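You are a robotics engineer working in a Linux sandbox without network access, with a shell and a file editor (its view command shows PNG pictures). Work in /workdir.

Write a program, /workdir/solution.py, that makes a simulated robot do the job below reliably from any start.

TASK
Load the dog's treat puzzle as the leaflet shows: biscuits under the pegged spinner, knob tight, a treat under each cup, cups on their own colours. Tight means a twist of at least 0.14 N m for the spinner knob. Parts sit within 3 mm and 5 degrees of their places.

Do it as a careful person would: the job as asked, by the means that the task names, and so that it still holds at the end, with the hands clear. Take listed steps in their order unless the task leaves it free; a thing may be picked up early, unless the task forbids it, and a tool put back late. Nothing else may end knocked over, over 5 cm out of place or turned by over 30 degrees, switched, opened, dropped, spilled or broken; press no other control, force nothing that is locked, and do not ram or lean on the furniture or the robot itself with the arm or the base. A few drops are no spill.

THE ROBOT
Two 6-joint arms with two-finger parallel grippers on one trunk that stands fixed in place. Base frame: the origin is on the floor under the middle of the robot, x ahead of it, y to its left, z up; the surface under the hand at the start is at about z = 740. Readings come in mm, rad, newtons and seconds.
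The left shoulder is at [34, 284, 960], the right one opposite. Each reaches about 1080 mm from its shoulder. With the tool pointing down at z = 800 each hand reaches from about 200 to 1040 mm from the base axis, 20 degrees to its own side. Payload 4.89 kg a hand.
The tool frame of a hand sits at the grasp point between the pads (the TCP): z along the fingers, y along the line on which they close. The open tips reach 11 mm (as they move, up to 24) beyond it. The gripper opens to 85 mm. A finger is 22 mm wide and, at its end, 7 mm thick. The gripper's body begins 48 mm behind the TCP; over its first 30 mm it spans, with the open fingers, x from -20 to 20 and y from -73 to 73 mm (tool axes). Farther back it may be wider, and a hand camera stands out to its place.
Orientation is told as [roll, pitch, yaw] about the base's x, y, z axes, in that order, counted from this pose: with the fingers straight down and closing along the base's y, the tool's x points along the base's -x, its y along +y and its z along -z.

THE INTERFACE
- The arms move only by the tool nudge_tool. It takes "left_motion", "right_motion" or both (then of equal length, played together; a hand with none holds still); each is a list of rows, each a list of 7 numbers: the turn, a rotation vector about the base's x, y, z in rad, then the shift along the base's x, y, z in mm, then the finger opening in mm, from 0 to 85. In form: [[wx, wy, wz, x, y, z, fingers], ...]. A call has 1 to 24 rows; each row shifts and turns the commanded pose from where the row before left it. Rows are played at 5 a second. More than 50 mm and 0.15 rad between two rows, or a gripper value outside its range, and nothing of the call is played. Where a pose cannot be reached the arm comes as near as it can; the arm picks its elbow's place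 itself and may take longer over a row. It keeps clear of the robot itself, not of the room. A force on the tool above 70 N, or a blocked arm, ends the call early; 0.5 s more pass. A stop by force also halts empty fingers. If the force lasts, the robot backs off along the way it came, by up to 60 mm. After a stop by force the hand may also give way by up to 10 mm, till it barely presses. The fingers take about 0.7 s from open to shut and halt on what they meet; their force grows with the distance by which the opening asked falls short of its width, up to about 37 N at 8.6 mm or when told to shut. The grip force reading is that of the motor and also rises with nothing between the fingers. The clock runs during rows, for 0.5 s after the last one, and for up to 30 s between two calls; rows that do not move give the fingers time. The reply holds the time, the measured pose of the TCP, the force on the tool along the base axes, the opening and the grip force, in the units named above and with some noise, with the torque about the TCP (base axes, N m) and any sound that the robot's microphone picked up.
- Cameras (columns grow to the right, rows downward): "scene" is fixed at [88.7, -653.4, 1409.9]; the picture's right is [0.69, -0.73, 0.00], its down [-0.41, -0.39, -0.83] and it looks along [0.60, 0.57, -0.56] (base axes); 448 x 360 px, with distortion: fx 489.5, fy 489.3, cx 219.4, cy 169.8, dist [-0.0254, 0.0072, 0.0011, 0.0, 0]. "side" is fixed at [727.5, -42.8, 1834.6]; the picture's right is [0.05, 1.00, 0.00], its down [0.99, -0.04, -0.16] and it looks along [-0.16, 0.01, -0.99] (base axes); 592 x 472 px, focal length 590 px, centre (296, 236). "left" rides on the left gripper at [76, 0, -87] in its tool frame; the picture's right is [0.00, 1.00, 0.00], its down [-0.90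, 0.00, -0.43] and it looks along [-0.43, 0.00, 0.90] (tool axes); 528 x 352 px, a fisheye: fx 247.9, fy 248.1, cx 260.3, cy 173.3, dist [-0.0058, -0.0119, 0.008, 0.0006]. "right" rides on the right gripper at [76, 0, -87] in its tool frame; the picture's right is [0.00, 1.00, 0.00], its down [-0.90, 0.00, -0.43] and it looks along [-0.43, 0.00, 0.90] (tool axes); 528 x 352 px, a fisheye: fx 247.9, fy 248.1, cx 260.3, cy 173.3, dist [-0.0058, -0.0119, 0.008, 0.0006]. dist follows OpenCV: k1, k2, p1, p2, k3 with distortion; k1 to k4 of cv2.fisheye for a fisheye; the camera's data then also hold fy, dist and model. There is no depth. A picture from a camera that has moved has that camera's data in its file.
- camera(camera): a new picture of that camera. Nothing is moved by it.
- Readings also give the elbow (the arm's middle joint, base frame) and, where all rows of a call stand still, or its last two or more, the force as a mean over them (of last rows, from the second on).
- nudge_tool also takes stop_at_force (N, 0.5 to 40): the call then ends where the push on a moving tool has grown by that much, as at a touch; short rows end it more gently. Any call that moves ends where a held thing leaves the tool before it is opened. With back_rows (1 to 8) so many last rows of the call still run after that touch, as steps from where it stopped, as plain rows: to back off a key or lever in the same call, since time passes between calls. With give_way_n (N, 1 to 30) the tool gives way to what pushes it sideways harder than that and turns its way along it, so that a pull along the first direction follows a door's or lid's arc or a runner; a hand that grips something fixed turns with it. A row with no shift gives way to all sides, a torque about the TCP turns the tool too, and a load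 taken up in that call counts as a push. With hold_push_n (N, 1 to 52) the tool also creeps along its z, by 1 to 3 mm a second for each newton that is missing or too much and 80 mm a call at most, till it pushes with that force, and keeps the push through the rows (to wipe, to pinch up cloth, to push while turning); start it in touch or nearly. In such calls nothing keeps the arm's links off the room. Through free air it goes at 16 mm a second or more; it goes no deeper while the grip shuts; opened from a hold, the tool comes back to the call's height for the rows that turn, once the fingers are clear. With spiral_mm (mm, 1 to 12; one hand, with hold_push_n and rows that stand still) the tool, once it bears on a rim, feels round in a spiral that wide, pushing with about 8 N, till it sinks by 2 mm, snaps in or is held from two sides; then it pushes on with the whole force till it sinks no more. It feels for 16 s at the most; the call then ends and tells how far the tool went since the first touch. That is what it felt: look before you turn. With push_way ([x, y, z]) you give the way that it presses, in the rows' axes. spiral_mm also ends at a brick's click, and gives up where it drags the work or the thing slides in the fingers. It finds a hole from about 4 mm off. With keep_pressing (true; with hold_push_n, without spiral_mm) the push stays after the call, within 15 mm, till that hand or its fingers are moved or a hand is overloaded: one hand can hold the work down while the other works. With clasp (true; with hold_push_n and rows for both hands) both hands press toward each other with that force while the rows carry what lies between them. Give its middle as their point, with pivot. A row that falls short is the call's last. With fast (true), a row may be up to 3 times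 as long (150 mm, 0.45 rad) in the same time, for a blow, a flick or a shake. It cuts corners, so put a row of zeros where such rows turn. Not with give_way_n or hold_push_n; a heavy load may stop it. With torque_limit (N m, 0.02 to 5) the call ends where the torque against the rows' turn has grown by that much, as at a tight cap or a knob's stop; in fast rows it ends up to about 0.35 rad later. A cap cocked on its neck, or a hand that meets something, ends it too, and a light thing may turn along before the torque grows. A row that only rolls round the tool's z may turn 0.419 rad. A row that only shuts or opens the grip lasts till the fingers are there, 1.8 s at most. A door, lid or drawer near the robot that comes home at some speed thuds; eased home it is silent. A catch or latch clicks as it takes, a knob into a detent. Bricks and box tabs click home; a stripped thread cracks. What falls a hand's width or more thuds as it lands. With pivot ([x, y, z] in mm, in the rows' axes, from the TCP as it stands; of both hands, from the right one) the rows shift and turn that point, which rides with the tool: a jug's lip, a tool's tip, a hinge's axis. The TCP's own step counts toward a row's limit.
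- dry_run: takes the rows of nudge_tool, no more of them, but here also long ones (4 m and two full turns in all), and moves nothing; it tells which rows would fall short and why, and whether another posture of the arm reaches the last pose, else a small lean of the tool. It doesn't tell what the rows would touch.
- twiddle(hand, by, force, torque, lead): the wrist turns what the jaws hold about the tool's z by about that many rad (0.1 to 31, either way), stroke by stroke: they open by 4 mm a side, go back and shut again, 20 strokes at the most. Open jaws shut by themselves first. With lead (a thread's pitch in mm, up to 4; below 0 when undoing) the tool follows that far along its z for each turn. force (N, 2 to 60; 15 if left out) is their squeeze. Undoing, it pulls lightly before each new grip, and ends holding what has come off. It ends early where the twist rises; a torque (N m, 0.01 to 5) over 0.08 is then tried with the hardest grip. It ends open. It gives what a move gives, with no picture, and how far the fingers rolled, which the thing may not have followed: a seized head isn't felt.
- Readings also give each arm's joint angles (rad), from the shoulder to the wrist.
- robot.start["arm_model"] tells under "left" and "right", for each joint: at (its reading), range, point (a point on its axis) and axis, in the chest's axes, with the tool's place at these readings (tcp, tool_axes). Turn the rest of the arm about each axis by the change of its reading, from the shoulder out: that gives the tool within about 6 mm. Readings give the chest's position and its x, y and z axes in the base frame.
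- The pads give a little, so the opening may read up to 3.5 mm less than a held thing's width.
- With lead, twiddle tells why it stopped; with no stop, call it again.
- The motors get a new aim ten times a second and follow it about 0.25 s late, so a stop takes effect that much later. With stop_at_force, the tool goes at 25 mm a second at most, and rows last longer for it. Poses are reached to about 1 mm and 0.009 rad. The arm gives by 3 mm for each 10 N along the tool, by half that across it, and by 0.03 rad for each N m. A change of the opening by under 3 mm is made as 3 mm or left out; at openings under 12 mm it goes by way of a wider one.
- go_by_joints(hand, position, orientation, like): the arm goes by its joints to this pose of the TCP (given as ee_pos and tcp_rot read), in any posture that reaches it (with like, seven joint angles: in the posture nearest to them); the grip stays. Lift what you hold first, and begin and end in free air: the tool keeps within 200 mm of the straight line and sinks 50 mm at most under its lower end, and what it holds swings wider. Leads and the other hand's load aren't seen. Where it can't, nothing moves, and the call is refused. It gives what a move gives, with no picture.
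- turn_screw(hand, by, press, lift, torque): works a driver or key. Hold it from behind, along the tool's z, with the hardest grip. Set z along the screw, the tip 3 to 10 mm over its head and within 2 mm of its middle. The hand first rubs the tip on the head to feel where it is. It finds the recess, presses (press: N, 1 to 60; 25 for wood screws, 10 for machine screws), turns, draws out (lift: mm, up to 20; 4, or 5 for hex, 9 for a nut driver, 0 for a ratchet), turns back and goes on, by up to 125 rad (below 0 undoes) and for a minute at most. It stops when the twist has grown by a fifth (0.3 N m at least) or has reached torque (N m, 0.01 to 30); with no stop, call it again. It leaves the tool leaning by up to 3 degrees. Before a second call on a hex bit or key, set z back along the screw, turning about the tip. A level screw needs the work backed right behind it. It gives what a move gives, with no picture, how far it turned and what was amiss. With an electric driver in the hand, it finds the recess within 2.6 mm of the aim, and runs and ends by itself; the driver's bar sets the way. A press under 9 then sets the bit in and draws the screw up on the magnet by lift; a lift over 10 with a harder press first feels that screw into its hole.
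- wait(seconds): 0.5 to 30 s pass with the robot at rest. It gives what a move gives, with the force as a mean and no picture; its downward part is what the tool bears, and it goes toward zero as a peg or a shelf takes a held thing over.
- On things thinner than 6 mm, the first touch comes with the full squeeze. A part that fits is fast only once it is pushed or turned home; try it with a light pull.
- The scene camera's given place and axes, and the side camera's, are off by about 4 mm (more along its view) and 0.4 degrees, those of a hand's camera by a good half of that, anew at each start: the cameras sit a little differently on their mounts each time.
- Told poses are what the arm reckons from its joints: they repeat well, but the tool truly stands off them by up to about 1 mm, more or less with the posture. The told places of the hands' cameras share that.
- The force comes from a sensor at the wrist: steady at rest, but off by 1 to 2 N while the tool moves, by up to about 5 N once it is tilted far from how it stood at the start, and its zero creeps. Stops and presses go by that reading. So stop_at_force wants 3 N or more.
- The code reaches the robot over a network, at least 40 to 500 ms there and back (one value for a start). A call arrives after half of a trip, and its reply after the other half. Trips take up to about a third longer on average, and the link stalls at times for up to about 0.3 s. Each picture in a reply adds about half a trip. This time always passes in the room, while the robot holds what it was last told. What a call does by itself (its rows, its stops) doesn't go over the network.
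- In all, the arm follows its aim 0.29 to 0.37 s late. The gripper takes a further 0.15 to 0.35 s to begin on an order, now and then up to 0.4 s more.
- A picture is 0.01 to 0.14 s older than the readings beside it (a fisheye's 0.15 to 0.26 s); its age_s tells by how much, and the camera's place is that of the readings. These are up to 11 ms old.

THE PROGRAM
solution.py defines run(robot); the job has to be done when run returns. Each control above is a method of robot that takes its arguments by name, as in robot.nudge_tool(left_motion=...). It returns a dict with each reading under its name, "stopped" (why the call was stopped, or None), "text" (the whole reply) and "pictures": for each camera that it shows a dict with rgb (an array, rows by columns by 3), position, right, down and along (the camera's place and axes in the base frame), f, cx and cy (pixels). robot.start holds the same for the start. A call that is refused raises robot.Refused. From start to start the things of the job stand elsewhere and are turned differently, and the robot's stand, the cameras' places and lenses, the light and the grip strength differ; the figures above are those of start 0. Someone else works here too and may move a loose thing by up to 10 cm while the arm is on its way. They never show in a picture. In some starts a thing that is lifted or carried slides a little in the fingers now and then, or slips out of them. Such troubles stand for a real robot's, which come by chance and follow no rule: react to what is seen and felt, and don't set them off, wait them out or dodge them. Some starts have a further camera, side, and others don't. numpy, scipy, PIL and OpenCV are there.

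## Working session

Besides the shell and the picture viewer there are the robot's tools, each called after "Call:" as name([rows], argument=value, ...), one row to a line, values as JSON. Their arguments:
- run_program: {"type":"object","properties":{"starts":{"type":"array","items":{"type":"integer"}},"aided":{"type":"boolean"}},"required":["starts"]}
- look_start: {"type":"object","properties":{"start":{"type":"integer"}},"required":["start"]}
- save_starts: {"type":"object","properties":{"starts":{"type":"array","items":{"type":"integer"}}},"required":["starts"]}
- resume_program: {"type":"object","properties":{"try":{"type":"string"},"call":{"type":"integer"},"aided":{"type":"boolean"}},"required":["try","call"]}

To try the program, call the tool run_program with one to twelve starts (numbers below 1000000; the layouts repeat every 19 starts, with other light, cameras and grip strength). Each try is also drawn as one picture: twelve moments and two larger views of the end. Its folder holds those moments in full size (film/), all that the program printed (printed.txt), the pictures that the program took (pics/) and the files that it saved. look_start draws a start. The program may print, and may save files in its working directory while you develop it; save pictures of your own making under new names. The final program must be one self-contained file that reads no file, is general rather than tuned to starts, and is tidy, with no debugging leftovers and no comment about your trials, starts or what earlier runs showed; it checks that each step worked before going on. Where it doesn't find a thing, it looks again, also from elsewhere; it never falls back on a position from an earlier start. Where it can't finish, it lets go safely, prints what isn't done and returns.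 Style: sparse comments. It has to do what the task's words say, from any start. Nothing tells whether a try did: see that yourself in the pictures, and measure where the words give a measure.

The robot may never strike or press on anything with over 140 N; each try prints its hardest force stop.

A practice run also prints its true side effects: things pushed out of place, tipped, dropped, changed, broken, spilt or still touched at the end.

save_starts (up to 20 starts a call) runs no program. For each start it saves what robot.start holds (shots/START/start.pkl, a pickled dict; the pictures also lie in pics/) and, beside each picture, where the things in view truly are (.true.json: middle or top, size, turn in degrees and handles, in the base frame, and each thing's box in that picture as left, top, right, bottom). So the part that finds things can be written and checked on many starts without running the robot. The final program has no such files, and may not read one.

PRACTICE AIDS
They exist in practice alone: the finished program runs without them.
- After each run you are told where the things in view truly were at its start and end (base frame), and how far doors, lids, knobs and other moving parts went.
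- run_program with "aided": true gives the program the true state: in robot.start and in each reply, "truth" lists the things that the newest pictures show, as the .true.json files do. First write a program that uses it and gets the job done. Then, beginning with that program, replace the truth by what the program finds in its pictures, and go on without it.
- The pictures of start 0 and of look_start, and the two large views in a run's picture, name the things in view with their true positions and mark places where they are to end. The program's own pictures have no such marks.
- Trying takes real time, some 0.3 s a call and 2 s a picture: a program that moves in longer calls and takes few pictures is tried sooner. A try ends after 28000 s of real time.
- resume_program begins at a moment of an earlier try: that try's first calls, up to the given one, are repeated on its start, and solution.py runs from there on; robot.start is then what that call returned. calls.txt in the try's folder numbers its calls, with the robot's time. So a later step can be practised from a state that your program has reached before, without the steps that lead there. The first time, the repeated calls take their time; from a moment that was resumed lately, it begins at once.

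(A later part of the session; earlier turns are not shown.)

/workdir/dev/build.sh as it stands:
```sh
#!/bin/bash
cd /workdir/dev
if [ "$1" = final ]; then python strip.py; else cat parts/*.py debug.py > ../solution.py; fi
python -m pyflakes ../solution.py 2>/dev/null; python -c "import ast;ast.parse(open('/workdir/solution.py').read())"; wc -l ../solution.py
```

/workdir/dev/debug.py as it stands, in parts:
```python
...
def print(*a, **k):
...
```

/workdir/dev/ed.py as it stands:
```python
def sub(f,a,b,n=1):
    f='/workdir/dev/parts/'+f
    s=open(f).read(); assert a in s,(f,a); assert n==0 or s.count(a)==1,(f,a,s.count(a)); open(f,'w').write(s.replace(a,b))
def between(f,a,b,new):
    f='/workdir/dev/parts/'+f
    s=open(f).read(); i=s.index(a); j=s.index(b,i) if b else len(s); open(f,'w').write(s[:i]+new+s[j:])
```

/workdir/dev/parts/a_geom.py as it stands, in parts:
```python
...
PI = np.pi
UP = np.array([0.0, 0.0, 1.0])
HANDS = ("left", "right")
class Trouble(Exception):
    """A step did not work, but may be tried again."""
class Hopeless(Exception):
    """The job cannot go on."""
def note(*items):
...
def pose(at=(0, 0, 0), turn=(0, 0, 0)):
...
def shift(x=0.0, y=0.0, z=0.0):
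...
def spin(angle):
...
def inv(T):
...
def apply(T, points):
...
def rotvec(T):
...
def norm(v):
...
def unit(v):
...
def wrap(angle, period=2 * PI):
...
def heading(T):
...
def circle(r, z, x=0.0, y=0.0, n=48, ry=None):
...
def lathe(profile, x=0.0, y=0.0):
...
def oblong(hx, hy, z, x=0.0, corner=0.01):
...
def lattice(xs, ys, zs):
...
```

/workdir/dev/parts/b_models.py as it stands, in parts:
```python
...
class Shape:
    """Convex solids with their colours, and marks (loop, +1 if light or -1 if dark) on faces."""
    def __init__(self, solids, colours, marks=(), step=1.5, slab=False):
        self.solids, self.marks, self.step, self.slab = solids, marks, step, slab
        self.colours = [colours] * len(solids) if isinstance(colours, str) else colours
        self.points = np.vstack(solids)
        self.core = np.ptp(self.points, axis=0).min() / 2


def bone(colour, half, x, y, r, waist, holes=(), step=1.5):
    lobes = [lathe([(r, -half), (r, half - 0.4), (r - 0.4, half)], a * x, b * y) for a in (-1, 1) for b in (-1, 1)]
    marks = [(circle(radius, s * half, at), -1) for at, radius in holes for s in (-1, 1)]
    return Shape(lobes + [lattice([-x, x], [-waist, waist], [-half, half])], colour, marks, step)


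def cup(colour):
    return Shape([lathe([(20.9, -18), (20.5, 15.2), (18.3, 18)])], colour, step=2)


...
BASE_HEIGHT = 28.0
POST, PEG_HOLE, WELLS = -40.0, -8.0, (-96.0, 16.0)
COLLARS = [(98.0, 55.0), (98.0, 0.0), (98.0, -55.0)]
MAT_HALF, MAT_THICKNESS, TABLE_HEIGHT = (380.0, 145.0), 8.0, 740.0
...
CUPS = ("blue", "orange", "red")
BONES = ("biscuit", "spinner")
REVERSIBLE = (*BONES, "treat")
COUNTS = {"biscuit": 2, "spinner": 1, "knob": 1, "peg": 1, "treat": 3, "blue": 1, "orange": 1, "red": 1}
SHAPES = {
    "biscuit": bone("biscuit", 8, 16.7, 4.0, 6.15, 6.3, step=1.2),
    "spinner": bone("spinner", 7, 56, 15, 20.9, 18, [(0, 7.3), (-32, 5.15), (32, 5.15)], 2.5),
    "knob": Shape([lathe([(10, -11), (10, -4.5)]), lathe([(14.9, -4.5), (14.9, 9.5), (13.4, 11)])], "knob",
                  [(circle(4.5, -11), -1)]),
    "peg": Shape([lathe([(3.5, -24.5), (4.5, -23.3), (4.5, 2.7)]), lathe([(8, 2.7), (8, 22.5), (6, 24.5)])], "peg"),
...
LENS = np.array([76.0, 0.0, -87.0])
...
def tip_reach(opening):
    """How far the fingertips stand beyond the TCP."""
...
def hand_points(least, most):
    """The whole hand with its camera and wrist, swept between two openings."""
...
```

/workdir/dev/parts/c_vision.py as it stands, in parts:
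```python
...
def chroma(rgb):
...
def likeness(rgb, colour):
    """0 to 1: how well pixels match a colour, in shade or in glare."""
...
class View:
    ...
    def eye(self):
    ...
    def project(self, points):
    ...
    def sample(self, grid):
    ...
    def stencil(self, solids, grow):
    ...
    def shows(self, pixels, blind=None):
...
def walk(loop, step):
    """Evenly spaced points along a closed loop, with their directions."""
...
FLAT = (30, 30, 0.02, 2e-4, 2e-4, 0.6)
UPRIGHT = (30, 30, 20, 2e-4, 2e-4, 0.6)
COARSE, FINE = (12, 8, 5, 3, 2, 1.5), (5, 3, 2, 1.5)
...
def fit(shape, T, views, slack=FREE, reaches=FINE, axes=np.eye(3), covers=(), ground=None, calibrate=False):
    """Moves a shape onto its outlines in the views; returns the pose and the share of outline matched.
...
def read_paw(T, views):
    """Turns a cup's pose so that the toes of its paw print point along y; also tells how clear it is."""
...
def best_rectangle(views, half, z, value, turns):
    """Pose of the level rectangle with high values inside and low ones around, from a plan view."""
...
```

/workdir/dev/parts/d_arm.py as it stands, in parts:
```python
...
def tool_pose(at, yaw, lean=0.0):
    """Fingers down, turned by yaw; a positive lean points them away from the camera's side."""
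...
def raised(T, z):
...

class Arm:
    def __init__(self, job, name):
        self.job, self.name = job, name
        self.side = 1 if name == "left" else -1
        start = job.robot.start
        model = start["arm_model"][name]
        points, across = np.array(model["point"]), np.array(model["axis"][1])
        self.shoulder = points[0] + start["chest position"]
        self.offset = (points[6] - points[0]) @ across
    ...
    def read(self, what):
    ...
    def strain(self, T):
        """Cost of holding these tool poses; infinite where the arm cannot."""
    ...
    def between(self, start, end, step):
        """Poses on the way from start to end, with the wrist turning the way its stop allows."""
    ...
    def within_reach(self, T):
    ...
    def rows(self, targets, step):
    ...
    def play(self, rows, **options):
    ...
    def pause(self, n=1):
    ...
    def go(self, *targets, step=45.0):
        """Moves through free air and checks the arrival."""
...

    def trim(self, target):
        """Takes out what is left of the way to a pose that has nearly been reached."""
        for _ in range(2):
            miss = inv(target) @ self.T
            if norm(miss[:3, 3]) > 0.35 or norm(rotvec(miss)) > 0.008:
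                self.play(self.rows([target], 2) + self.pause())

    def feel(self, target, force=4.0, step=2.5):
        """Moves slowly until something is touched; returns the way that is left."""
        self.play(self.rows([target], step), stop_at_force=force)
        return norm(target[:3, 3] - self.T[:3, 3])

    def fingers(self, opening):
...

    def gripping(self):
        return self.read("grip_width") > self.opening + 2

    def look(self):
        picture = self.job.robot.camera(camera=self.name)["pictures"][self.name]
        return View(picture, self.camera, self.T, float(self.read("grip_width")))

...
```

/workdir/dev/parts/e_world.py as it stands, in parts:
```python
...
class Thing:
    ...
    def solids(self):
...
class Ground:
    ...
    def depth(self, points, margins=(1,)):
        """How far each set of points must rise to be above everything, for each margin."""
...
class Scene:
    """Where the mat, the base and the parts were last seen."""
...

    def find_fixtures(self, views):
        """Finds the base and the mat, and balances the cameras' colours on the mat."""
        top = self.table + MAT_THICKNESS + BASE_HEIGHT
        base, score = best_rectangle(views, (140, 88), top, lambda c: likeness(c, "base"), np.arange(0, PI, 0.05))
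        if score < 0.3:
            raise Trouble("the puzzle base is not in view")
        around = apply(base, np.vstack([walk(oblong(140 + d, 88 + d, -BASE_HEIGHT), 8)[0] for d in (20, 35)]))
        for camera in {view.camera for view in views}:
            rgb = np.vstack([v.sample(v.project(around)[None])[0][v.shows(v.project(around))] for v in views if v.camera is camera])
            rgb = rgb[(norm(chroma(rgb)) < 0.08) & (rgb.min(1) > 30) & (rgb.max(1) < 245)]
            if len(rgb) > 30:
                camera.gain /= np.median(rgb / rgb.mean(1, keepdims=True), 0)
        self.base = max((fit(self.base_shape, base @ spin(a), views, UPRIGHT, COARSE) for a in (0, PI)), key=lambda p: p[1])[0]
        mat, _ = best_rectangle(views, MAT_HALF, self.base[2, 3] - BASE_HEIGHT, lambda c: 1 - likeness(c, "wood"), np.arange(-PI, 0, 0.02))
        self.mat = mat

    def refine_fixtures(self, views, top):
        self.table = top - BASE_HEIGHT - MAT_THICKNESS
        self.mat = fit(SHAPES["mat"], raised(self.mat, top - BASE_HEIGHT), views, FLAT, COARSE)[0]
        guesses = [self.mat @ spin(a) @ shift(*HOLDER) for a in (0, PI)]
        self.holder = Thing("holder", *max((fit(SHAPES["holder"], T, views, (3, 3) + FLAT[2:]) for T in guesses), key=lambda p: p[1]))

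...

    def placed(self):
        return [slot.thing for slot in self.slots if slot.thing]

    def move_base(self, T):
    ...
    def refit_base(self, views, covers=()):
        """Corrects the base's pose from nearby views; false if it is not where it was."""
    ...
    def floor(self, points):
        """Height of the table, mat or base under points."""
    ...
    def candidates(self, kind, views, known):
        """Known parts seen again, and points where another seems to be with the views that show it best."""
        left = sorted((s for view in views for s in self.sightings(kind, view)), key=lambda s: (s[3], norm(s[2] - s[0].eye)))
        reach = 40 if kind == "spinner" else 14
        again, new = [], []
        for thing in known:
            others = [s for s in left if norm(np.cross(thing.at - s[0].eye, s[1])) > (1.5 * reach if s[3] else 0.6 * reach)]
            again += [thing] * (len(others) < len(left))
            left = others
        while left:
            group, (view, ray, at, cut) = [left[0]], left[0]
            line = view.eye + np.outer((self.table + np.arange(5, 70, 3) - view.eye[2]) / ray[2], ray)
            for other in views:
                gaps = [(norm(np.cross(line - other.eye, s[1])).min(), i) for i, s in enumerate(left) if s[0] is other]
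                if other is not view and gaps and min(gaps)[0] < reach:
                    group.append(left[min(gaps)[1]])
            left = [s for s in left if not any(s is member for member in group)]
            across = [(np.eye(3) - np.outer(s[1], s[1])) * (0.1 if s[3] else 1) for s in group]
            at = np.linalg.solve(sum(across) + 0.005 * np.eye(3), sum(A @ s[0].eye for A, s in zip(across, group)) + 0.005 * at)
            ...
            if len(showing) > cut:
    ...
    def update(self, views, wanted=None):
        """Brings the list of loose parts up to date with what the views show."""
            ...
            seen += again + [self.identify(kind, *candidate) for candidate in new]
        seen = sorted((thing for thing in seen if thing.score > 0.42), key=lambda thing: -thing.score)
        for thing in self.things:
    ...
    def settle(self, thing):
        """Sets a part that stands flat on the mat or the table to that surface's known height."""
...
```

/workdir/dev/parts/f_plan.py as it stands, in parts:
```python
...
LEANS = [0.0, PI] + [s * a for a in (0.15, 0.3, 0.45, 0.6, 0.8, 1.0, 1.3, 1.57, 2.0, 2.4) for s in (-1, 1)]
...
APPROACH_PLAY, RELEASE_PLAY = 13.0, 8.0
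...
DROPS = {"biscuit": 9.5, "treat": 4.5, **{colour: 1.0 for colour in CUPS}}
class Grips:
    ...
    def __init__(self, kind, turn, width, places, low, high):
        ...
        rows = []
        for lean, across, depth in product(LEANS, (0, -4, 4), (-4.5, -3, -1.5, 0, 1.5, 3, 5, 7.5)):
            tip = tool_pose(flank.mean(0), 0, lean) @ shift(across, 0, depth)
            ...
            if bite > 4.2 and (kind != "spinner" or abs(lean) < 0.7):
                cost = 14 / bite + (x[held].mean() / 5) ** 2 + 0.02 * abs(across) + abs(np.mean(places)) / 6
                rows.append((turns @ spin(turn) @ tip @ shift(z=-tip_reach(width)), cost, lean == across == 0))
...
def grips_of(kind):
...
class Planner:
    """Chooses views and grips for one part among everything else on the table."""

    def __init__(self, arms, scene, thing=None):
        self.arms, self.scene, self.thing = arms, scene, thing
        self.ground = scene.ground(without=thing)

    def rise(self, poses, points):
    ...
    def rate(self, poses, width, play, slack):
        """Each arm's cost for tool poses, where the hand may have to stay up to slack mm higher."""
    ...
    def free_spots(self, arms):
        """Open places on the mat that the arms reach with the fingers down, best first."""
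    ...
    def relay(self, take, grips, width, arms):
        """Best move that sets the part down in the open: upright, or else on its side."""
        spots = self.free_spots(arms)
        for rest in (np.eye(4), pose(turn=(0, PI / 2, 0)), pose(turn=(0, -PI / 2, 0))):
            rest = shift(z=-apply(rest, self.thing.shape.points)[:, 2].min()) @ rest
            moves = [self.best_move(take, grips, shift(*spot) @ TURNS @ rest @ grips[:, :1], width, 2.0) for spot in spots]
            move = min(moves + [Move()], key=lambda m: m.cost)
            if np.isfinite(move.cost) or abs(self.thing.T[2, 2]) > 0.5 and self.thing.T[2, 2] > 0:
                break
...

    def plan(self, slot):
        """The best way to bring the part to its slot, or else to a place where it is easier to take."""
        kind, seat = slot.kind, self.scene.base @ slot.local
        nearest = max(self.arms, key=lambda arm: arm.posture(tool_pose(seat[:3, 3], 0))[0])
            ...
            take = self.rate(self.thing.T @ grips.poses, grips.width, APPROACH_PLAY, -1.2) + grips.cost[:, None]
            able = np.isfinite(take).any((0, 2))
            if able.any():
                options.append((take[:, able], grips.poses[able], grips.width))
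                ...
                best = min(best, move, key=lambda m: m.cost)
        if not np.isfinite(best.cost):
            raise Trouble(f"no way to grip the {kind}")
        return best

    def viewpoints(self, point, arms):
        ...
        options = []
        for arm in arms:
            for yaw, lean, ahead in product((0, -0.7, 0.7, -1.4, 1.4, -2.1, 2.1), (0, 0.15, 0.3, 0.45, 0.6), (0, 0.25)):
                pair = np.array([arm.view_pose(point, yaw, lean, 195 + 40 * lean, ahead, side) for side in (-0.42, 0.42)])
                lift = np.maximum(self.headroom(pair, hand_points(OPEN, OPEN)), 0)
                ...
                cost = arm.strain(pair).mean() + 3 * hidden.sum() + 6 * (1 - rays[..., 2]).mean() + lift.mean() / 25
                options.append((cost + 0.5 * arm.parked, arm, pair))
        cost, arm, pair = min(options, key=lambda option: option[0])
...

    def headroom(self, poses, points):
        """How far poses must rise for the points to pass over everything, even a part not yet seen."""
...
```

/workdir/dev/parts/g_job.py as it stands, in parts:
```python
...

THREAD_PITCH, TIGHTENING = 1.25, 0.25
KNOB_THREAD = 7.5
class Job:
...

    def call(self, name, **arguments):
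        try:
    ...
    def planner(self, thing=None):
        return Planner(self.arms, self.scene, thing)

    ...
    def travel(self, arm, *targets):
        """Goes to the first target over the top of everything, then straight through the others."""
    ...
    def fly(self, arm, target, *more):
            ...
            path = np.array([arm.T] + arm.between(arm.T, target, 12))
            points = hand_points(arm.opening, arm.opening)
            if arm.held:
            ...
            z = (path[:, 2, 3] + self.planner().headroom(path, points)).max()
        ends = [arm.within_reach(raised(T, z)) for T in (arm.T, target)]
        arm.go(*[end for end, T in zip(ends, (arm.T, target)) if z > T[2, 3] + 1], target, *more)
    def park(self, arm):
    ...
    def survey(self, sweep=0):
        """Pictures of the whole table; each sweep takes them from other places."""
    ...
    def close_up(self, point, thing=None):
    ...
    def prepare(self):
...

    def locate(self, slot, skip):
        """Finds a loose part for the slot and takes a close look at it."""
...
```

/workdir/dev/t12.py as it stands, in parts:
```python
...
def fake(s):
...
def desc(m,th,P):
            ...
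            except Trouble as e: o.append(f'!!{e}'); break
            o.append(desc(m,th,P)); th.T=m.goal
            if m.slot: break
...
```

```bash
cd /workdir/dev; rm -rf /tmp/parts_old; cp -r parts /tmp/parts_old; python - <<'E'
from ed import *
# ---- models
between('b_models.py','def bone(','def cup(','''def bone(colour, half, x, y, r, waist, holes=(), step=1.5, bevels=(0.01, 0.4)):
    profile = [(bevels[0], -half), (0, bevels[0] - half), (0, half - bevels[1]), (bevels[1], half)]
    lobes = [lathe([(r - inset, z) for inset, z in profile], a * x, b * y) for a in (-1, 1) for b in (-1, 1)]
    bar = np.vstack([lattice([-x, x], [inset - waist, waist - inset], [z]) for inset, z in profile])
    marks = [(circle(radius, s * half, at), -1) for at, radius in holes for s in (-1, 1)]
    return Shape(lobes + [bar], colour, marks, step)


''')
sub('b_models.py','bone("biscuit", 8, 16.7, 4.0, 6.15, 6.3, step=1.2)','bone("biscuit", 8, 16.55, 4.0, 6.15, 6.3, step=1.2, bevels=(1.2, 0.6))')
sub('b_models.py','''Shape([lathe([(10, -11), (10, -4.5)]), lathe([(14.9, -4.5), (14.9, 9.5), (13.4, 11)])], "knob",
                  [(circle(4.5, -11), -1)]),''','''Shape([lathe([(11, -11), (11, -5.5)]), lathe([(13.9, -5.5), (14.9, -4.5), (14.9, 9.9), (13.8, 11)])],
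                  "knob", [(circle(4.5, -11), -1)]),''')
sub('b_models.py','REVERSIBLE = (*BONES, "treat")\n','REVERSIBLE = (*BONES, "treat")\nSOFT = ("biscuit", "treat")\n')
# ---- arm
between('d_arm.py','    def trim(','    def feel(','''    def trim(self, target):
        """Takes out what is left of the way to a pose that has nearly been reached."""
        miss = inv(target) @ self.T
        if norm(miss[:3, 3]) > 0.5 or norm(rotvec(miss)) > 0.008:
            self.play(self.rows([target], 2) + self.pause())

''')
between('d_arm.py','    def gripping(','    def look(','''    def grip(self, kind, width):
        """Closes on a part, on food only until it is felt; tells whether the part is there."""
        if kind not in SOFT:
            return abs(self.fingers(width - 5) - width) < 3.5 and self.read("grasp_force") > 8
        for squeeze in (0.9, 1.4, 1.9, 2.5, 3.1):
            if self.fingers(width + 2.6) > width + 4:
                break
            self.fingers(width - squeeze)
            note("squeeze", squeeze, self.read("grip_width"), self.read("grasp_force"))
            if self.read("grasp_force") > 1.25:
                return True
        return False

    def bulk(self):
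        """Points of the hand and of what it holds, in the tool frame."""
        points = hand_points(self.opening, self.opening)
        return np.vstack([points, apply(self.hold, self.held.shape.skin)]) if self.held else points

''')
sub('b_models.py','''        self.core = np.ptp''','''        self.skin = np.vstack([self.points[::7], np.linspace(solids[-1], solids[-1][::-1], 12).reshape(-1, 3)[::5]])
        self.core = np.ptp''')
# ---- scene
between('e_world.py','    def find_fixtures(','    def refine_fixtures(','''    def find_base(self, views):
        top = self.table + MAT_THICKNESS + BASE_HEIGHT
        base, score = best_rectangle(views, (140, 88), top, lambda c: likeness(c, "base"), np.arange(0, PI, 0.05))
        if score < 0.3:
            raise Trouble("the puzzle base is not in view")
        fits = [fit(self.base_shape, base @ spin(a), views, UPRIGHT, COARSE) for a in (0, PI)]
        return max(fits, key=lambda pair: pair[1])[0]

    def find_fixtures(self, views):
        """Finds the base and the mat, and balances the cameras' colours on the mat."""
        rim = np.vstack([walk(oblong(140 + d, 88 + d, -BASE_HEIGHT), 8)[0] for d in (20, 35)])
        around = apply(self.find_base(views), rim)
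        for camera in {view.camera for view in views}:
            rgb = np.vstack([v.sample(v.project(around)[None])[0][v.shows(v.project(around))] for v in views if v.camera is camera])
            rgb = rgb[(norm(chroma(rgb)) < 0.08) & (rgb.min(1) > 30) & (rgb.max(1) < 245)]
            if len(rgb) > 30:
                camera.gain /= np.median(rgb / rgb.mean(1, keepdims=True), 0)
        self.base = self.find_base(views)
        self.mat, _ = best_rectangle(views, MAT_HALF, self.base[2, 3] - BASE_HEIGHT, lambda c: 1 - likeness(c, "wood"), np.arange(-PI, 0, 0.02))

''')
sub('e_world.py','''            others = [s for s in left if norm(np.cross(thing.at - s[0].eye, s[1])) >''','''            middle = thing.at + 8 * (kind == "peg") * thing.T[:3, 2]
            others = [s for s in left if norm(np.cross(middle - s[0].eye, s[1])) >''')
sub('e_world.py','if thing.score > 0.42), key','if thing.score > 0.42 and -5 < thing.at[2] - self.table < 90), key')
sub('e_world.py','''    def placed(self):''','''    def seat(self, slot):
        return self.base @ slot.local

    def slot_of(self, kind):
        return next(slot for slot in self.slots if slot.kind == kind)

    def lying_in(self, slot):
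        """Parts of the slot's kind that have come to lie about where it is, but are not yet checked."""
        return [t for t in self.things if t.kind == slot.kind and norm(t.at - self.seat(slot)[:3, 3]) < 10]

    def placed(self):''')
# ---- planner
sub('f_plan.py','product(LEANS, (0, -4, 4),','product(LEANS, (0, -4, 4, -7.5, 7.5),')
sub('f_plan.py','cost = 14 / bite','cost = 20 / bite')
sub('f_plan.py','''    def __init__(self, arms, scene, thing=None):
        self.arms, self.scene, self.thing = arms, scene, thing
        self.ground = scene.ground(without=thing)
''','''    def __init__(self, arms, scene, thing=None, attempt=0):
        self.arms, self.scene, self.thing, self.attempt = arms, scene, thing, attempt
        self.ground = scene.ground(without=thing)
        self.dice = np.random.default_rng(attempt)

    def variety(self, *shape):
        """Random extra costs, so that a repeated attempt goes another way."""
        return min(self.attempt / 2, 2) * self.dice.random(shape)
''')
sub('f_plan.py','''        for rest in (np.eye(4), pose(turn=(0, PI / 2, 0)), pose(turn=(0, -PI / 2, 0))):
''','''        axis = np.eye(3)[0 if self.thing.kind in BONES else 1]
        for rest in (pose(turn=angle * axis) for angle in (0, PI / 2, -PI / 2)):
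''')
sub('f_plan.py','''if np.isfinite(move.cost) or abs(self.thing.T[2, 2]) > 0.5 and self.thing.T[2, 2] > 0:''','''if np.isfinite(move.cost) or self.thing.T[2, 2] > 0.85:''')
sub('f_plan.py','kind, seat = slot.kind, self.scene.base @ slot.local','kind, seat = slot.kind, self.scene.seat(slot)')
sub('f_plan.py','''            able = np.isfinite(take).any((0, 2))
''','''            take += self.variety(len(take), 1, take.shape[2]) + self.variety(take.shape[1], 1) / 2
            able = np.isfinite(take).any((0, 2))
''')
sub('f_plan.py','''        if not np.isfinite(best.cost):
            raise Trouble(f"no way to grip the {kind}")
        return best
''','''        return best if np.isfinite(best.cost) else None

    def way_out(self):
        """A short shift that brings the part into more open ground."""
        ways = circle(30, 0, n=16)
        points = apply(self.thing.T, self.thing.shape.skin)
        height = [self.ground.depth(points + share * ways[:, None], (3,))[0] for share in (0.5, 1, 1.5)]
        cost = np.mean(height, 0) + norm(self.thing.at + ways - self.scene.mat[:3, 3]) / 20 + 5 * self.variety(16)
        return shift(*ways[cost.argmin()])
''')
between('f_plan.py','        for arm in arms:\n            for yaw, lean, ahead in','                pair = np','''        for arm, yaw in product(arms, (0, -0.7, 0.7, -1.4, 1.4, -2.1, 2.1)):
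            extra = self.variety() + 0.5 * arm.parked
            for lean, ahead in product((0, 0.15, 0.3, 0.45, 0.6), (0, 0.25)):
''')
sub('f_plan.py','options.append((cost + 0.5 * arm.parked, arm, pair))','options.append((cost + extra, arm, pair))')
sub('f_plan.py','''    def headroom(''','''    def sighting_poses(self, arm, above):
        """A pose to either side of a hovering one, from which the camera sees past the held part."""
        across = unit(above[:3, 1] * [1, 1, 0])
        back = np.cross(across, UP)
        options = []
        for side in (-1, 1):
            poses = np.array([shift(*(x * back + side * y * across)) @ above for x, y in ((45, 60), (20, 65), (0, 70), (-25, 70))])
            poses[:, 2, 3] += np.maximum(self.headroom(poses, arm.bulk()), 0)
            cost = arm.strain(poses) + 0.3 * np.arange(4) + norm(apply(poses, [LENS])[:, 0, :2] - self.scene.base[:2, 3]) / 120
            options.append((cost.min(), poses[cost.argmin()]))
        return [T for cost, T in sorted(options, key=lambda option: option[0]) if np.isfinite(cost)] or [above]

    def headroom(''')

# ---- job
between('g_job.py','THREAD_PITCH, TIGHTENING','    def call(','''THREAD_PITCH, THREAD_LENGTH, TIGHTENING = 1.25, 7.5, 0.25
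# Height over its place from which a part is let down.
ENTRY = {"biscuit": 22, "spinner": 31, "knob": 17, "peg": 32, "treat": 15, **{colour: 23 for colour in CUPS}}
ATTEMPTS = 9


class Job:
    def __init__(self, robot):
        self.robot, self.reading = robot, robot.start
        self.arms = [Arm(self, name) for name in HANDS]
        self.scene = Scene()
        self.attempt = 0
        self.knob_tight = False

''')
sub('g_job.py','return Planner(self.arms, self.scene, thing)','return Planner(self.arms, self.scene, thing, self.attempt)')
between('g_job.py','            points = hand_points(arm.opening','        ends = [','''            z = (path[:, 2, 3] + self.planner().headroom(path, arm.bulk())).max()
''')
between('g_job.py','    def locate(',None,'''    def relocate_base(self):
        scene = self.scene
        scene.move_base(raised(scene.find_base(self.survey(self.attempt % 4)), scene.base[2, 3]))
        raise Trouble("the base was not where it had been")

    def locate(self, slot, skip):
        """Finds a loose part for the slot and takes a close look at it."""
        scene, seat, sweep = self.scene, self.scene.seat(slot)[:3, 3], 0
        for _ in range(10):
            spoken_for = [thing for other in scene.slots if other is not slot for thing in scene.lying_in(other)]
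            known = [thing for thing in scene.things if thing.kind == slot.kind and thing not in spoken_for]
            known.sort(key=lambda thing: (thing.score < 0.55, norm(thing.at - seat)))
            if not known:
                if sweep == 4:
                    raise Hopeless(f"no {slot.kind} was found")
                scene.update(self.survey(sweep))
                sweep += 1
                continue
            wanted = known[0 if norm(known[0].at - seat) < 40 else skip % len(known)]
            scene.update(self.close_up(wanted.at, wanted), wanted)
            for thing in scene.things:
                if thing.kind == slot.kind and thing not in known and norm(thing.at - wanted.at) < 30 and thing.score > 0.5:
                    scene.settle(thing)
                    return thing
        raise Trouble(f"no clear view of the {slot.kind}")

    # -------- handling

    def pick(self, thing, move):
        arm, scene = move.arm, self.scene
        back = retreat(thing.T @ move.grip)
        arm.opening = move.width + APPROACH_PLAY
        self.travel(arm, shift(*50 * back) @ thing.T @ move.grip)
        T, score = fit(thing.shape, thing.T, [arm.look()], (5, 5, 0.02, 2e-4, 2e-4, 0.1), (8, 5, 3, 2, 1.5))
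        note("pregrasp", thing.kind, score, T[:3, 3] - thing.at, np.degrees(rotvec(T @ inv(thing.T))[2]))
        if score < 0.4 or norm(T[:3, 3] - thing.at) > 6:
            raise Trouble(f"the {thing.kind} has moved")
        if thing.kind not in BONES and thing.T[2, 2] > 0.99:
            T = shift(*T[:3, 3] - thing.at) @ thing.T
        thing.T = T
        target = T @ move.grip
        arm.go(shift(*25 * back) @ target)
        if arm.feel(target, 4, 2) > 2:
            raise Trouble(f"the fingers met something beside the {thing.kind}")
        arm.trim(target)
        there = arm.grip(thing.kind, move.width)
        note("grip", thing.kind, arm.read("grip_width"), (inv(target) @ arm.T)[:3, 3], arm.read("grasp_force"))
        if not there:
            raise Trouble(f"the {thing.kind} is not between the fingers")
        scene.things.remove(thing)
        # Closing the fingers centres the part between them.
        arm.held, arm.hold = thing, inv(arm.T) @ thing.T
        arm.hold[1, 3] = inv(move.grip)[1, 3]
        self.lift(arm)

    def lift(self, arm):
        kind = arm.held.kind
        if arm.feel(shift(*15 * retreat(arm.T)) @ arm.T, 10) > 5:
            if norm(arm.read("contact_force")) > 6:
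                self.release(arm)
            raise Trouble(f"the {kind} did not come up")

    def holds(self, arm, view):
        """Corrects where the part sits between the fingers; a part that is gone is taken to lie below."""
        thing, tool = arm.held, arm.T
        start = tool @ arm.hold
        slack = (2, 0.5, 0.3, 0.005, 0.005, 0.005) if thing.level else (2, 0.5, 0.6, 0.01, 0.04, 0.01)
        T, score = fit(thing.shape, start, [view], slack, (6, 4, 2, 1.5), tool[:3, :3])
        note("hold", thing.kind, score, (inv(tool) @ T)[:3, 3] - arm.hold[:3, 3], np.degrees(rotvec(inv(tool) @ T @ inv(arm.hold))), arm.read("grasp_force"))
        starts = [shift(*dz * tool[:3, 2]) @ start for dz in (0, 6)]
        slid, better = max((fit(thing.shape, S, [view], (3, 0.5, 6, 0.01, 0.2, 0.03), COARSE, tool[:3, :3]) for S in starts), key=lambda pair: pair[1])
        note("wide", thing.kind, better, (inv(tool) @ slid)[:3, 3] - arm.hold[:3, 3], np.degrees(rotvec(inv(tool) @ slid @ inv(arm.hold))))
        if arm.read("grasp_force") < 6 and (thing.kind not in SOFT or max(score, better) < 0.45):
            thing.T = shift(z=self.scene.ground().depth(apply(start, thing.shape.skin))[0]) @ start
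            self.scene.things.append(thing)
            arm.held = None
            return False
        if better > score + 0.15:
            T, thing.level = slid, False
        if thing.kind in CUPS:
            turned, paw = read_paw(T, [view])
            note("paw", paw, np.degrees(heading(inv(T) @ turned)))
            T = turned if paw > 0.75 else T
        arm.hold = inv(tool) @ T
        view.blind |= view.stencil([apply(T, solid) for solid in thing.shape.solids], 3)
        return True

    def release(self, arm):
        """Opens the fingers a little and draws them up clear of the part."""
        thing, arm.held = arm.held, None
        if thing:
            thing.T = arm.T @ arm.hold
            self.scene.things.append(thing)
        arm.fingers(arm.read("grip_width") + RELEASE_PLAY)
        arm.go(arm.within_reach(shift(*35 * retreat(arm.T)) @ arm.T), step=12)

    def set_down(self, arm, goal):
        kind = arm.held.kind
        self.travel(arm, shift(z=25) @ goal @ inv(arm.hold))
        if not self.holds(arm, arm.look()):
            raise Trouble(f"the {kind} slipped out")
        arm.go(shift(z=12) @ goal @ inv(arm.hold))
        arm.feel(shift(z=0.3 if kind in SOFT else -8) @ goal @ inv(arm.hold), 3.5, 1.5)
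        self.release(arm)

    def way_in(self, slot, local):
        """The part's poses on its way into the slot: above it first, seated last."""
        scene = self.scene
        seat = scene.base @ local
        if slot.kind != "peg":
            return [shift(z=ENTRY[slot.kind]) @ seat, seat]
        # The peg enters the spinner's hole wherever that is, and swings it over the hole in the base.
        post = scene.base @ shift(POST)
        turn = wrap(heading(inv(post) @ scene.slot_of("spinner").thing.T), PI)
        swing = [post @ spin(a) @ inv(post) @ seat for a in np.linspace(turn, 0, int(abs(turn) / 0.15) + 2)]
        return [shift(z=ENTRY["peg"]) @ swing[0]] + [shift(z=17) @ T for T in swing] + [seat]

    def take_aim(self, arm, slot, local):
        """Looks at the held part and at its place; where that has shifted, from the other side too."""
        scene, hold, views = self.scene, arm.hold, []
        expected = scene.seat(slot)[:3, 3]
        for T in self.planner().sighting_poses(arm, self.way_in(slot, local)[0] @ inv(hold)):
            self.travel(arm, T)
            views.append(arm.look())
            if not self.holds(arm, views[-1]):
                raise Trouble(f"the {slot.kind} slipped out")
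            found = scene.refit_base(views)
            if found and norm((scene.seat(slot)[:3, 3] - expected)[:2]) < 1.2:
                break
        if not found:
            self.relocate_base()
        slide = inv(hold) @ arm.hold
        if self.attempt < 4 and (norm(slide[:3, 3]) > 4 or slide[2, 2] < np.cos(0.1)):
            raise Trouble(f"the {slot.kind} has slid in the fingers")
        if slot.kind == "peg":
            self.follow_spinner(views)

    def insert(self, arm, move):
        slot, kind = move.slot, move.slot.kind
        local = inv(self.scene.base) @ move.goal
        for attempt in range(3):
            self.take_aim(arm, slot, local)
            above, *way, seat = [T @ inv(arm.hold) for T in self.way_in(slot, local)]
            rise = max(self.planner().rise(seat[None], hand_points(move.width, move.width + RELEASE_PLAY))[0, 0], 0)
            if rise > DROPS.get(kind, 0) + 2:
                raise Trouble(f"the {kind} sits too high in the fingers")
            self.travel(arm, above)
            arm.trim(above)
            if all(self.ease_in(arm, T, kind, attempt > 0) for T in way):
                short = THREAD_LENGTH if kind == "knob" else rise + 0.5 * (kind in SOFT)
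                if self.ease_in(arm, shift(z=short) @ seat, kind, attempt > 0, 0 if kind in SOFT or rise > 0 else 2.5):
                    return self.tighten(arm) if kind == "knob" else self.release(arm)
            arm.go(raised(arm.T, above[2, 3]), step=8)
        raise Trouble(f"the {kind} does not go into its place")

    def ease_in(self, arm, target, kind, search, beyond=0.0):
        """Lowers the held part to a pose by feel; with search, it feels around for a hole that it missed."""
        snug = kind in ("spinner", "knob", "peg")
        arm.feel(shift(z=-beyond) @ target, 7 if snug else 4, 2)
        if arm.T[2, 3] > target[2, 3] + 2 and snug and search:
            arm.play(arm.pause(3), hold_push_n=10, spiral_mm=4, push_way=[0, 0, -1])
            arm.feel(shift(z=-beyond) @ raised(arm.T, target[2, 3]), 7, 2)
        note("ease", kind, arm.T[:3, 3] - target[:3, 3], arm.read("contact_force"), arm.read("grasp_force"))
        if kind not in SOFT and arm.read("grasp_force") < 6:
            raise Trouble(f"the {kind} slipped out")
        return arm.T[2, 3] < target[2, 3] + 2

    def tighten(self, arm):
        """Screws the knob down; one that binds early or never takes is taken off again."""
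        rolled, tight, grip = 0.0, False, arm.opening
        knob, arm.held = arm.held, None
        for _ in range(5):
            stopped = self.call("twiddle", hand=arm.name, by=20, force=15, torque=TIGHTENING, lead=THREAD_PITCH)
            note("twiddle", arm.T[:3, 3], self.reading["fingers rolled"], self.reading["strokes"], arm.read("grip_width"))
            rolled += abs(self.reading["fingers rolled"])
            tight = "torque asked for" in (stopped or "")
            if tight or rolled > 55:
                break
        self.knob_tight = tight and rolled * THREAD_PITCH / (2 * PI) > THREAD_LENGTH - 2.5
        if self.knob_tight:
            arm.opening = float(arm.read("grip_width"))
            return arm.go(shift(z=45) @ arm.T)
        for _ in range(5):
            if self.call("twiddle", hand=arm.name, by=-20, force=15, torque=2 * TIGHTENING, lead=-THREAD_PITCH):
                break
        arm.fingers(grip)
        arm.held = knob
        self.lift(arm)
        raise Trouble("the knob did not run down its thread")

    def drag(self, thing, motion, turns):
        """Slides a part along under the shut fingertips."""
        top = apply(thing.T, thing.shape.points)[:, 2].max()
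        poses = np.array([tool_pose((*thing.at[:2], top + tip_reach(0)), heading(thing.T) + turn) for turn in turns])
        cost = self.planner(thing).rate(np.array([poses, motion @ poses]), 0, 0, 4).sum(1)
        a, k = np.unravel_index((cost + [[arm.parked] for arm in self.arms]).argmin(), cost.shape)
        if not np.isfinite(cost.min()):
            raise Trouble(f"no way to get at the {thing.kind}")
        arm = self.arms[a]
        arm.opening = 0.0
        self.travel(arm, shift(z=12) @ poses[k])
        arm.feel(shift(z=2.5) @ poses[k], 4, 2)
        arm.feel(shift(z=-3) @ poses[k], 3, 0.4)
        note("drag touch", arm.T[2, 3] - poses[k][2, 3], arm.read("contact_force"))
        end = raised(motion @ arm.T, arm.T[2, 3])
        arm.play(arm.pause(3) + arm.rows([end], max(norm(end[:3, 3] - arm.T[:3, 3]) / 16, 0.6)) + arm.pause(2), hold_push_n=3)
        arm.go(shift(z=15) @ arm.T, step=4)

    # -------- checking

    def seated(self, slot, views):
        """The part's pose if the views show it in its slot, else None."""
        seat, shape = self.scene.seat(slot), SHAPES[slot.kind]
        ground = self.scene.ground(without=slot.thing)
        turns = np.arange(-5, 5) * PI / 10 if slot.kind == "spinner" else [0.0]
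        slack = (3, 3, 3, 0.03, 0.03, 0.3)
        T, score = max((fit(shape, seat @ spin(a), views, slack, (8, 5, 3, 2, 1.5), ground=ground) for a in turns), key=lambda pair: pair[1])
        off = inv(seat) @ T
        note("seated", slot.kind, score, off[:3, 3], np.degrees(rotvec(off)))
        if score < 0.45 or abs(off[2, 3]) > 2.8 or off[2, 2] < np.cos(0.1) or norm(off[:2, 3]) > 5:
            return None
        return fit(shape, seat @ pose((*off[:2, 3], 0), (0, 0, heading(off))), views, FLAT, (2, 1.5), ground=ground)[0]

    def follow_spinner(self, views):
        slot = self.scene.slot_of("spinner")
        T = self.seated(slot, views)
        if T is not None:
            slot.thing.T = T

    def inspect(self, slot):
        """Looks whether the slot holds its part, and centres a biscuit that lies off."""
        scene, kind = self.scene, slot.kind
        for nudges in range(5):
            scene.things = [thing for thing in scene.things if thing not in scene.lying_in(slot)]
            views = self.close_up(scene.seat(slot)[:3, 3] + 12 * UP)
            if not scene.refit_base(views, Thing(kind, scene.seat(slot)).solids()):
                self.relocate_base()
            T = self.seated(slot, views)
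            if T is None or kind == "knob" and not self.knob_tight:
                break
            T, paw = read_paw(T, views) if kind in CUPS else (T, 0.0)
            off = inv(scene.seat(slot)) @ T
            aside, turned = norm(off[:2, 3]), abs(np.degrees(heading(off)))
            note("off", kind, off[:2, 3], np.degrees(heading(off)), paw)
            if kind == "biscuit" and (aside > 1.8 or turned > 3):
                self.drag(Thing(kind, T), scene.seat(slot) @ inv(T), (0, PI))
                continue
            if self.attempt > 3 or aside < 2.5 and (paw < 0.75 or turned < 4):
                slot.thing = Thing(kind, T)
            break
        if kind in ("knob", "peg"):
            self.follow_spinner(views)
        scene.update(views)
        return slot.thing is not None

    # -------- the steps

    def recover(self):
        """Puts down what is held, if anything, and draws the hands clear."""
        for arm in self.arms:
            if arm.held and self.holds(arm, arm.look()):
                thing = arm.held
                thing.T = arm.T @ arm.hold
                take = np.where([other is arm for other in self.arms], 0, np.inf)[:, None, None]
                move = self.planner(thing).relay(take, inv(arm.hold)[None, None], float(arm.read("grip_width")), [arm])
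                self.set_down(arm, move.goal if move.arm and np.isfinite(move.cost) else self.planner(thing).as_it_hangs(arm))
            elif arm.T[2, 3] < self.scene.table + 100:
                self.release(arm)

    def bring(self, slot):
        skip = self.attempt // 3
        for _ in range(5):
            thing = self.locate(slot, skip)
            move, skip = self.planner(thing).plan(slot), 0
            if move is None:
                if apply(thing.T, thing.shape.points)[:, 2].max() < self.scene.floor(thing.at[None])[0] + 1:
                    raise Trouble(f"no way to grip the {thing.kind}")
                self.drag(thing, self.planner(thing).way_out(), np.arange(8) * PI / 4)
                continue
            note("move", thing.kind, move.arm.name, move.cost, "direct" if move.slot else "relay", move.width, thing.level, move.grip[:3, 3], move.grip[:3, 2])
            self.pick(thing, move)
            if move.slot:
                return self.insert(move.arm, move)
            self.set_down(move.arm, move.goal)

    def fill(self, slot, first=0):
        for self.attempt in range(first, ATTEMPTS):
            try:
                if self.attempt or self.scene.lying_in(slot):
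                    self.recover()
                    if self.inspect(slot):
                        return
                self.bring(slot)
                if self.inspect(slot):
                    return
            except Trouble as trouble:
                print("Trying again:", trouble)
        raise Hopeless(f"the {slot.kind} could not be put in its place")

    def review(self):
        """A last look at the parts that still show; returns the slots that seem amiss."""
        scene, amiss = self.scene, []
        self.attempt = 0
        for kinds, at in ((CUPS, (*COLLARS[1], 20)), (("knob", "peg"), (PEG_HOLE, 0, 20))):
            views = self.close_up(apply(scene.base, [at])[0])
            scene.refit_base(views)
            amiss += [slot for slot in scene.slots if slot.kind in kinds and self.seated(slot, views) is None]
        return amiss

    def work(self):
        self.prepare()
        for slot in self.scene.slots:
            self.fill(slot)
        for slot in self.review():
            slot.thing = None
            self.fill(slot, 1)

    def withdraw(self):
        for self.attempt in range(3):
            try:
                self.recover()
                for arm in self.arms:
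                    if not arm.parked:
                        self.park(arm)
                return
            except Trouble as trouble:
                print("Could not withdraw:", trouble)


def run(robot):
    job = Job(robot)
    try:
        job.work()
        print("The puzzle is loaded.")
    except (Hopeless, Trouble) as trouble:
        missing = [slot.kind for slot in job.scene.slots if not slot.thing] if job.scene.slots else ["everything"]
        print(f"Stopped: {trouble}. Not done: {', '.join(missing) or 'the last check'}.")
    finally:
        job.withdraw()
''')
sub('d_arm.py','''class Arm:''','''def retreat(T):
    """The steepest way up that runs along the pads."""
    return unit(UP - T[:3, 1] * T[2, 1])


class Arm:''')
sub('f_plan.py','''    def plan(self, slot):''','''    def as_it_hangs(self, arm):
        """Where to let go of a part that cannot be turned to lie flat: low over an open place."""
        T = self.thing.T
        for spot in self.free_spots([arm])[:1]:
            T = shift(*(spot - T[:3, 3])) @ T
        return shift(z=self.ground.depth(apply(T @ inv(arm.hold), arm.bulk()))[0] + 1) @ T

    def plan(self, slot):''')
E
./build.sh; python - <<'E'
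exec(open('/workdir/dev/off.py').read())
for k,s in SHAPES.items(): print(k,len(s.points),len(s.skin))
E
```

```text
1540 ../solution.py
biscuit 784 151
spinner 784 151
knob 288 503
peg 288 388
treat 192 489
holder 144 367
mat 40 102
blue 144 367
orange 144 367
red 144 367
```

```bash
cd /workdir/dev; python - <<'E'
from ed import *
sub('b_models.py','np.vstack([self.points[::7], np.linspace(solids[-1], solids[-1][::-1], 12).reshape(-1, 3)[::5]])','np.vstack([self.points[::7] * [s, s, 1] for s in (1, 0.6, 0.3)])')
s=open('t12.py').read().replace("            o.append(desc","            if m is None: o.append('!!NONE '+th.kind); break\n            o.append(desc"); open('t12.py','w').write(s)
E
./build.sh; (python t12.py 0 1 2 3 4 5 6 7 8 9 > /tmp/a.txt 2>&1 & python t12.py 10 11 12 13 14 15 16 17 18 > /tmp/b.txt 2>&1; wait); cat /tmp/a.txt /tmp/b.txt | cut -c1-330
```

```text
1540 ../solution.py
0 bisc l 7.0 r8.1; bisc r 8.9 r8.1; spin l 2.2; knob l 1.7; peg r 1.7; trea r 3.7 r1.5; trea r 3.7 r1.5; trea r 3.7 r1.5; blue r 1.5 l7/9; oran r 1.3; red r 1.6 8s
1 bisc l 7.1 r8.1; bisc l 6.9 r8.1; spin l 2.3; knob l 1.6; peg r 3.1 l26/26; trea l 5.1 l9/9 r3.1; trea r 4.4 r1.5; trea r 4.4 l9/9 r3.1; blue r 2.0 l17/17; oran r 2.0 l6/9; red r 1.9 l9/9 5s
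2 bisc l 6.7 r8.1; bisc l 7.8 r8.1; spin l 2.5; knob r 1.5; peg r 1.6; trea l 3.7 r1.5; trea l 3.9 r1.5; trea l 5.0 r1.5; blue r 2.8; oran l 1.6 l9/9; red l 2.6 6s
3 bisc l 7.0 r8.1; bisc l 7.4 r8.1; spin l 2.6 l13/9; knob l 1.7; peg l 2.6 l17/17; trea r 4.5 r1.5; trea r 3.7 r1.5; trea r 3.7 r1.5; blue r 1.9 l9/9; oran r 1.5; red r 1.9 5s
4 bisc r 8.6 l17/17 r8.6; bisc l 6.7 r8.1; spin l 2.2; knob l 1.7; peg r 1.7; trea r 3.7 r1.5; trea>> r 9.5 l44/46 r0.4; trea r 3.7 r1.5; trea r 3.7 r1.5; blue r 2.0; oran r 2.0 l12/0; red r 1.4 l5/9 6s
5 bisc l 7.4 l23/0 r8.1; bisc l 7.1 r8.1; spin l 2.5; knob>> r 6.7 l17/17; knob l 1.7; peg r 1.7 l9/9; trea r 4.4 l9/9 r3.1; trea>> l 9.5 l44/46 r0.4; trea l 3.7 r1.5; trea r 3.7 r1.5; blue r 1.7; oran r 2.0; red r 2.0 7s
6 bisc l 7.0 r8.1; bisc l 7.0 r8.1; spin l 2.3; knob l 1.7; peg r 1.7; trea r 3.7 r1.5; trea r 3.7 r1.5; trea r 3.7 r1.5; blue r 2.1 l15/0; oran r 2.1; red r 1.5 7s
7 bisc l 6.8 r8.1; bisc l 6.9 r8.1; spin l 2.5; knob r 1.6; peg r 1.7; trea r 3.7 r1.5; trea r 3.7 r1.5; trea r 3.7 r1.5; blue r 1.3; oran r 1.6; red r 2.3 6s
/workdir/dev/t12.py:23: RuntimeWarning: invalid value encountered in arccos
  return f"{th.kind[:4]}{'' if m.slot else '>>'} {m.arm.name[0]} {m.cost:.1f}"+(f" l{np.degrees(np.arccos(-a[2,2])):.0f}/{np.degrees(np.arccos(-b[2,2])):.0f}" if min(-a[2,2],-b[2,2])<.999 else '')+(f' r{r:.1f}' if r>0 else '')+(' END' if m.width==20.3 else '')
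8 bisc l 7.2 l9/9 r8.3; bisc l 6.9 l26/nan r8.1; spin l 2.3; knob l 1.5; peg r 1.5 l9/9; trea r 4.0 r1.5; trea r 3.7 r1.5; trea r 3.7 r1.5; blue r 1.9 l8/9; oran r 1.4; red r 1.9 6s
9 bisc l 6.8 r8.1; bisc l 7.0 l18/0 r8.1; spin l 2.3; knob l 1.6; peg l 1.7; trea r 3.7 r1.5; trea r 3.7 r1.5; trea r 3.7 r1.5; blue r 1.7 l15/9; oran r 1.4; red r 1.9 6s
10 bisc l 6.8 r8.1; bisc l 7.1 l23/0 r8.1; spin l 2.6; knob l 1.7; peg r 1.7; trea r 3.7 r1.5; trea r 3.8 r1.5; trea r 3.7 r1.5; blue r 1.3; oran r 1.4 l11/9; red r 1.3 7s
11 bisc l 6.9 r8.1; bisc r 7.5 r8.1; spin l 2.5; knob l 1.6; peg r 1.7; trea r 3.9 r1.5; trea r 3.7 r1.5; trea r 3.7 r1.5; blue r 1.4; oran r 2.2; red r 2.0 6s
12 bisc l 7.2 r8.1; bisc l 6.7 r8.1; spin l 2.2; knob l 1.7; peg l 1.7; trea r 3.7 r1.5; trea r 3.7 r1.5; trea r 3.7 r1.5; blue r 1.4 l11/9; oran r 2.0 l10/9; red r 2.1 6s
13 bisc l 6.8 r8.1; bisc l 6.7 r8.1; spin l 2.2; knob l 1.6; peg r 1.7; trea r 3.7 r1.5; trea>> r 10.2 l44/46; trea r 3.7 r1.5; trea r 3.7 r1.5; blue r 1.5; oran r 2.2; red r 1.7 6s
14 bisc l 6.7 r8.1; bisc l 6.9 r8.1; spin l 2.3; knob l 1.7; peg r 1.7; trea r 3.7 r1.5; trea r 3.7 r1.5; trea>> r 9.6 l44/46 r0.4; trea r 3.7 r1.5; blue r 2.0 l9/9; oran r 2.0; red r 2.0 7s
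15 bisc l 8.4 l17/17 r8.8; bisc l 6.7 r8.1; spin l 2.4; knob l 1.8; peg r 1.8 l9/9; trea r 4.4 r1.5; trea>> l 9.6 l44/46 r0.4; trea l 4.4 l9/9 r3.1; trea r 3.7 r1.5; blue r 1.7 l24/9; oran r 1.3; red r 1.5 6s
16 bisc l 6.8 r8.1; bisc>> l 10.6 l44/46; bisc l 6.7 r8.1; spin l 2.5; knob>> l 6.7 l17/17; knob l 1.7; peg r 1.7; trea r 3.7 r1.5; trea r 3.7 r1.5; trea r 3.7 r1.5; blue r 1.4; oran r 1.9; red r 1.3 7s
17 bisc l 6.9 r8.1; bisc l 6.9 r8.1; spin l 2.3; knob l 1.7; peg l 2.0 l9/9; trea r 4.0 r1.5; trea r 4.4 l9/9 r3.1; trea r 3.7 r1.5; blue r 1.8 l13/9; oran l 1.7; red r 1.7 l15/9 6s
18 bisc r 9.0 l26/26 r8.6; bisc l 7.4 l9/9 r8.3; spin l 2.4; knob l 1.8; peg r 1.7; trea r 4.4 l9/9 r3.1; trea r 4.1 l28/0 r1.5; trea r 3.9; blue r 1.5; oran r 1.3; red r 1.3 6s
```

```bash
cd /workdir/dev; python - <<'E'
from t12 import *
arms,sc=fake(20)
for d in (0,4,-3):
  th=Thing('biscuit',pose((731-d,147,758.15),(0,0,np.radians(74)))@pose(turn=(PI/2,0,0))); sc.things.append(th)
  P=Planner(arms,sc,th); m=P.plan(sc.slots[0]); print(m and desc(m,th,P), m and m.goal[:3,2:], P.way_out()[:3,3]); sc.things.remove(th)
E
python t22.py 2>&1 | tail -15 | cut -c1-200
```

```text
None None [-21.21  21.21   0.  ]
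None None [-21.21  21.21   0.  ]
None None [-21.21  21.21   0.  ]
18 n11 mean 0.84  | n11 mean 0.86  holder 0.87 21s
011_start0 n11 mean 0.91 treat 0.92 t17/0 cal 0.86 holder 0.51
011_start4 n11 mean 0.90 treat 0.83 t8/90; biscuit 0.82 d5 t73/0 cal 0.90 holder 0.76
012_start19 n11 mean 0.89 treat 0.94 t15/0 cal 0.86 holder 0.51
012_start20 n11 mean 0.86 treat 0.52 t98/0 cal 0.88 holder 0.78
012_start21 n11 mean 0.87  cal 0.85 holder 0.56
012_start22 n11 mean 0.88  cal 0.89 holder 0.80
012_start24 n11 mean 0.87 treat 0.77 t6/90 cal 0.86 holder 0.83
012_start25 n11 mean 0.86 red 0.89 d5 cal 0.83 holder 0.60
012_start27 n11 mean 0.88 treat 0.83 t12/0; biscuit 0.78 d5 cal 0.85 holder 0.62
012_start28 n11 mean 0.88  cal 0.89 holder 0.76
012_start29 n11 mean 0.84 biscuit 0.78 t97/23 cal 0.87 holder 0.75
012_start34 n11 mean 0.89 biscuit 0.84 t21/0; treat 0.81 t77/90 cal 0.88 holder 0.38
012_start35 n11 mean 0.91  cal 0.88 holder 0.70
012_start37 n12 mean 0.84 treat 0.74 t85/0; knob 0.54 d473 at [1201.95  402.76  762.  ] cal 0.89 holder 0.78
```

```bash
cd /workdir/dev; python - <<'E'
from t12 import *
arms,sc=fake(20)
for d in (0,4,8,12):
  th=Thing('biscuit',pose((731-d,147,758.15),(0,0,np.radians(74)))@pose(turn=(PI/2,0,0))); sc.things.append(th)
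  P=Planner(arms,sc,th)
  print(apply(inv(sc.base),[th.at]), [(t.kind,t.at) for t in sc.things if norm(t.at-th.at)<80])
  for g in grips_of('biscuit'):
    take=P.rate(th.T@g.poses,g.width,13,-1.2); print(g.width,np.isfinite(take).sum(),take.min(), P.rise((th.T@g.poses).reshape(-1,4,4),hand_points(g.width,g.width+13))[0].min())
  sc.things.remove(th)
E
```

```text
[[ -15.81 -103.74  -17.85]] [('biscuit', array([685., 126., 756.])), ('biscuit', array([731.  , 147.  , 758.15]))]
45.7 0 inf 3.3494873
20.3 0 inf 46.849976
20.3 0 inf 46.849976
[[ -15.88 -107.74  -17.85]] [('biscuit', array([685., 126., 756.])), ('biscuit', array([727.  , 147.  , 758.15]))]
45.7 0 inf 0.7686157
20.3 0 inf 46.849976
20.3 0 inf 46.849976
[[ -15.95 -111.74  -17.85]] [('biscuit', array([685., 126., 756.])), ('biscuit', array([723.  , 147.  , 758.15]))]
45.7 0 inf 2.3983765
20.3 0 inf 46.849976
20.3 0 inf 46.849976
[[ -16.02 -115.74  -17.85]] [('biscuit', array([685., 126., 756.])), ('biscuit', array([719.  , 147.  , 758.15]))]
45.7 0 inf 0.53552246
20.3 0 inf 46.849976
20.3 0 inf 46.849976
```

```bash
cd /workdir/dev; python - <<'E'
from t12 import *
arms,sc=fake(20)
sc.things=[t for t in sc.things if norm(t.at-[685,126,756])>5]
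for d in (0,4,-3):
  th=Thing('biscuit',pose((731-d,147,758.15),(0,0,np.radians(74)))@pose(turn=(PI/2,0,0))); sc.things.append(th)
  P=Planner(arms,sc,th); m=P.plan(sc.slots[0]); print(m and desc(m,th,P), m and m.goal[:3,2:], P.way_out()[:3,3]); sc.things.remove(th)
E
./build.sh
```

```text
bisc>> r 14.1 l25/25 [[ -0.97 739.7 ]
 [ -0.26 -74.72]
 [  0.   758.15]] [-21.21 -21.21   0.  ]
bisc>> r 12.3 l25/25 [[ -0.97 739.7 ]
 [ -0.26 -74.72]
 [  0.   758.15]] [-21.21 -21.21   0.  ]
bisc>> r 16.2 l48/48 [[ -0.71 739.7 ]
 [  0.71 -74.72]
 [  0.   758.15]] [-27.72 -11.48   0.  ]
1540 ../solution.py
```

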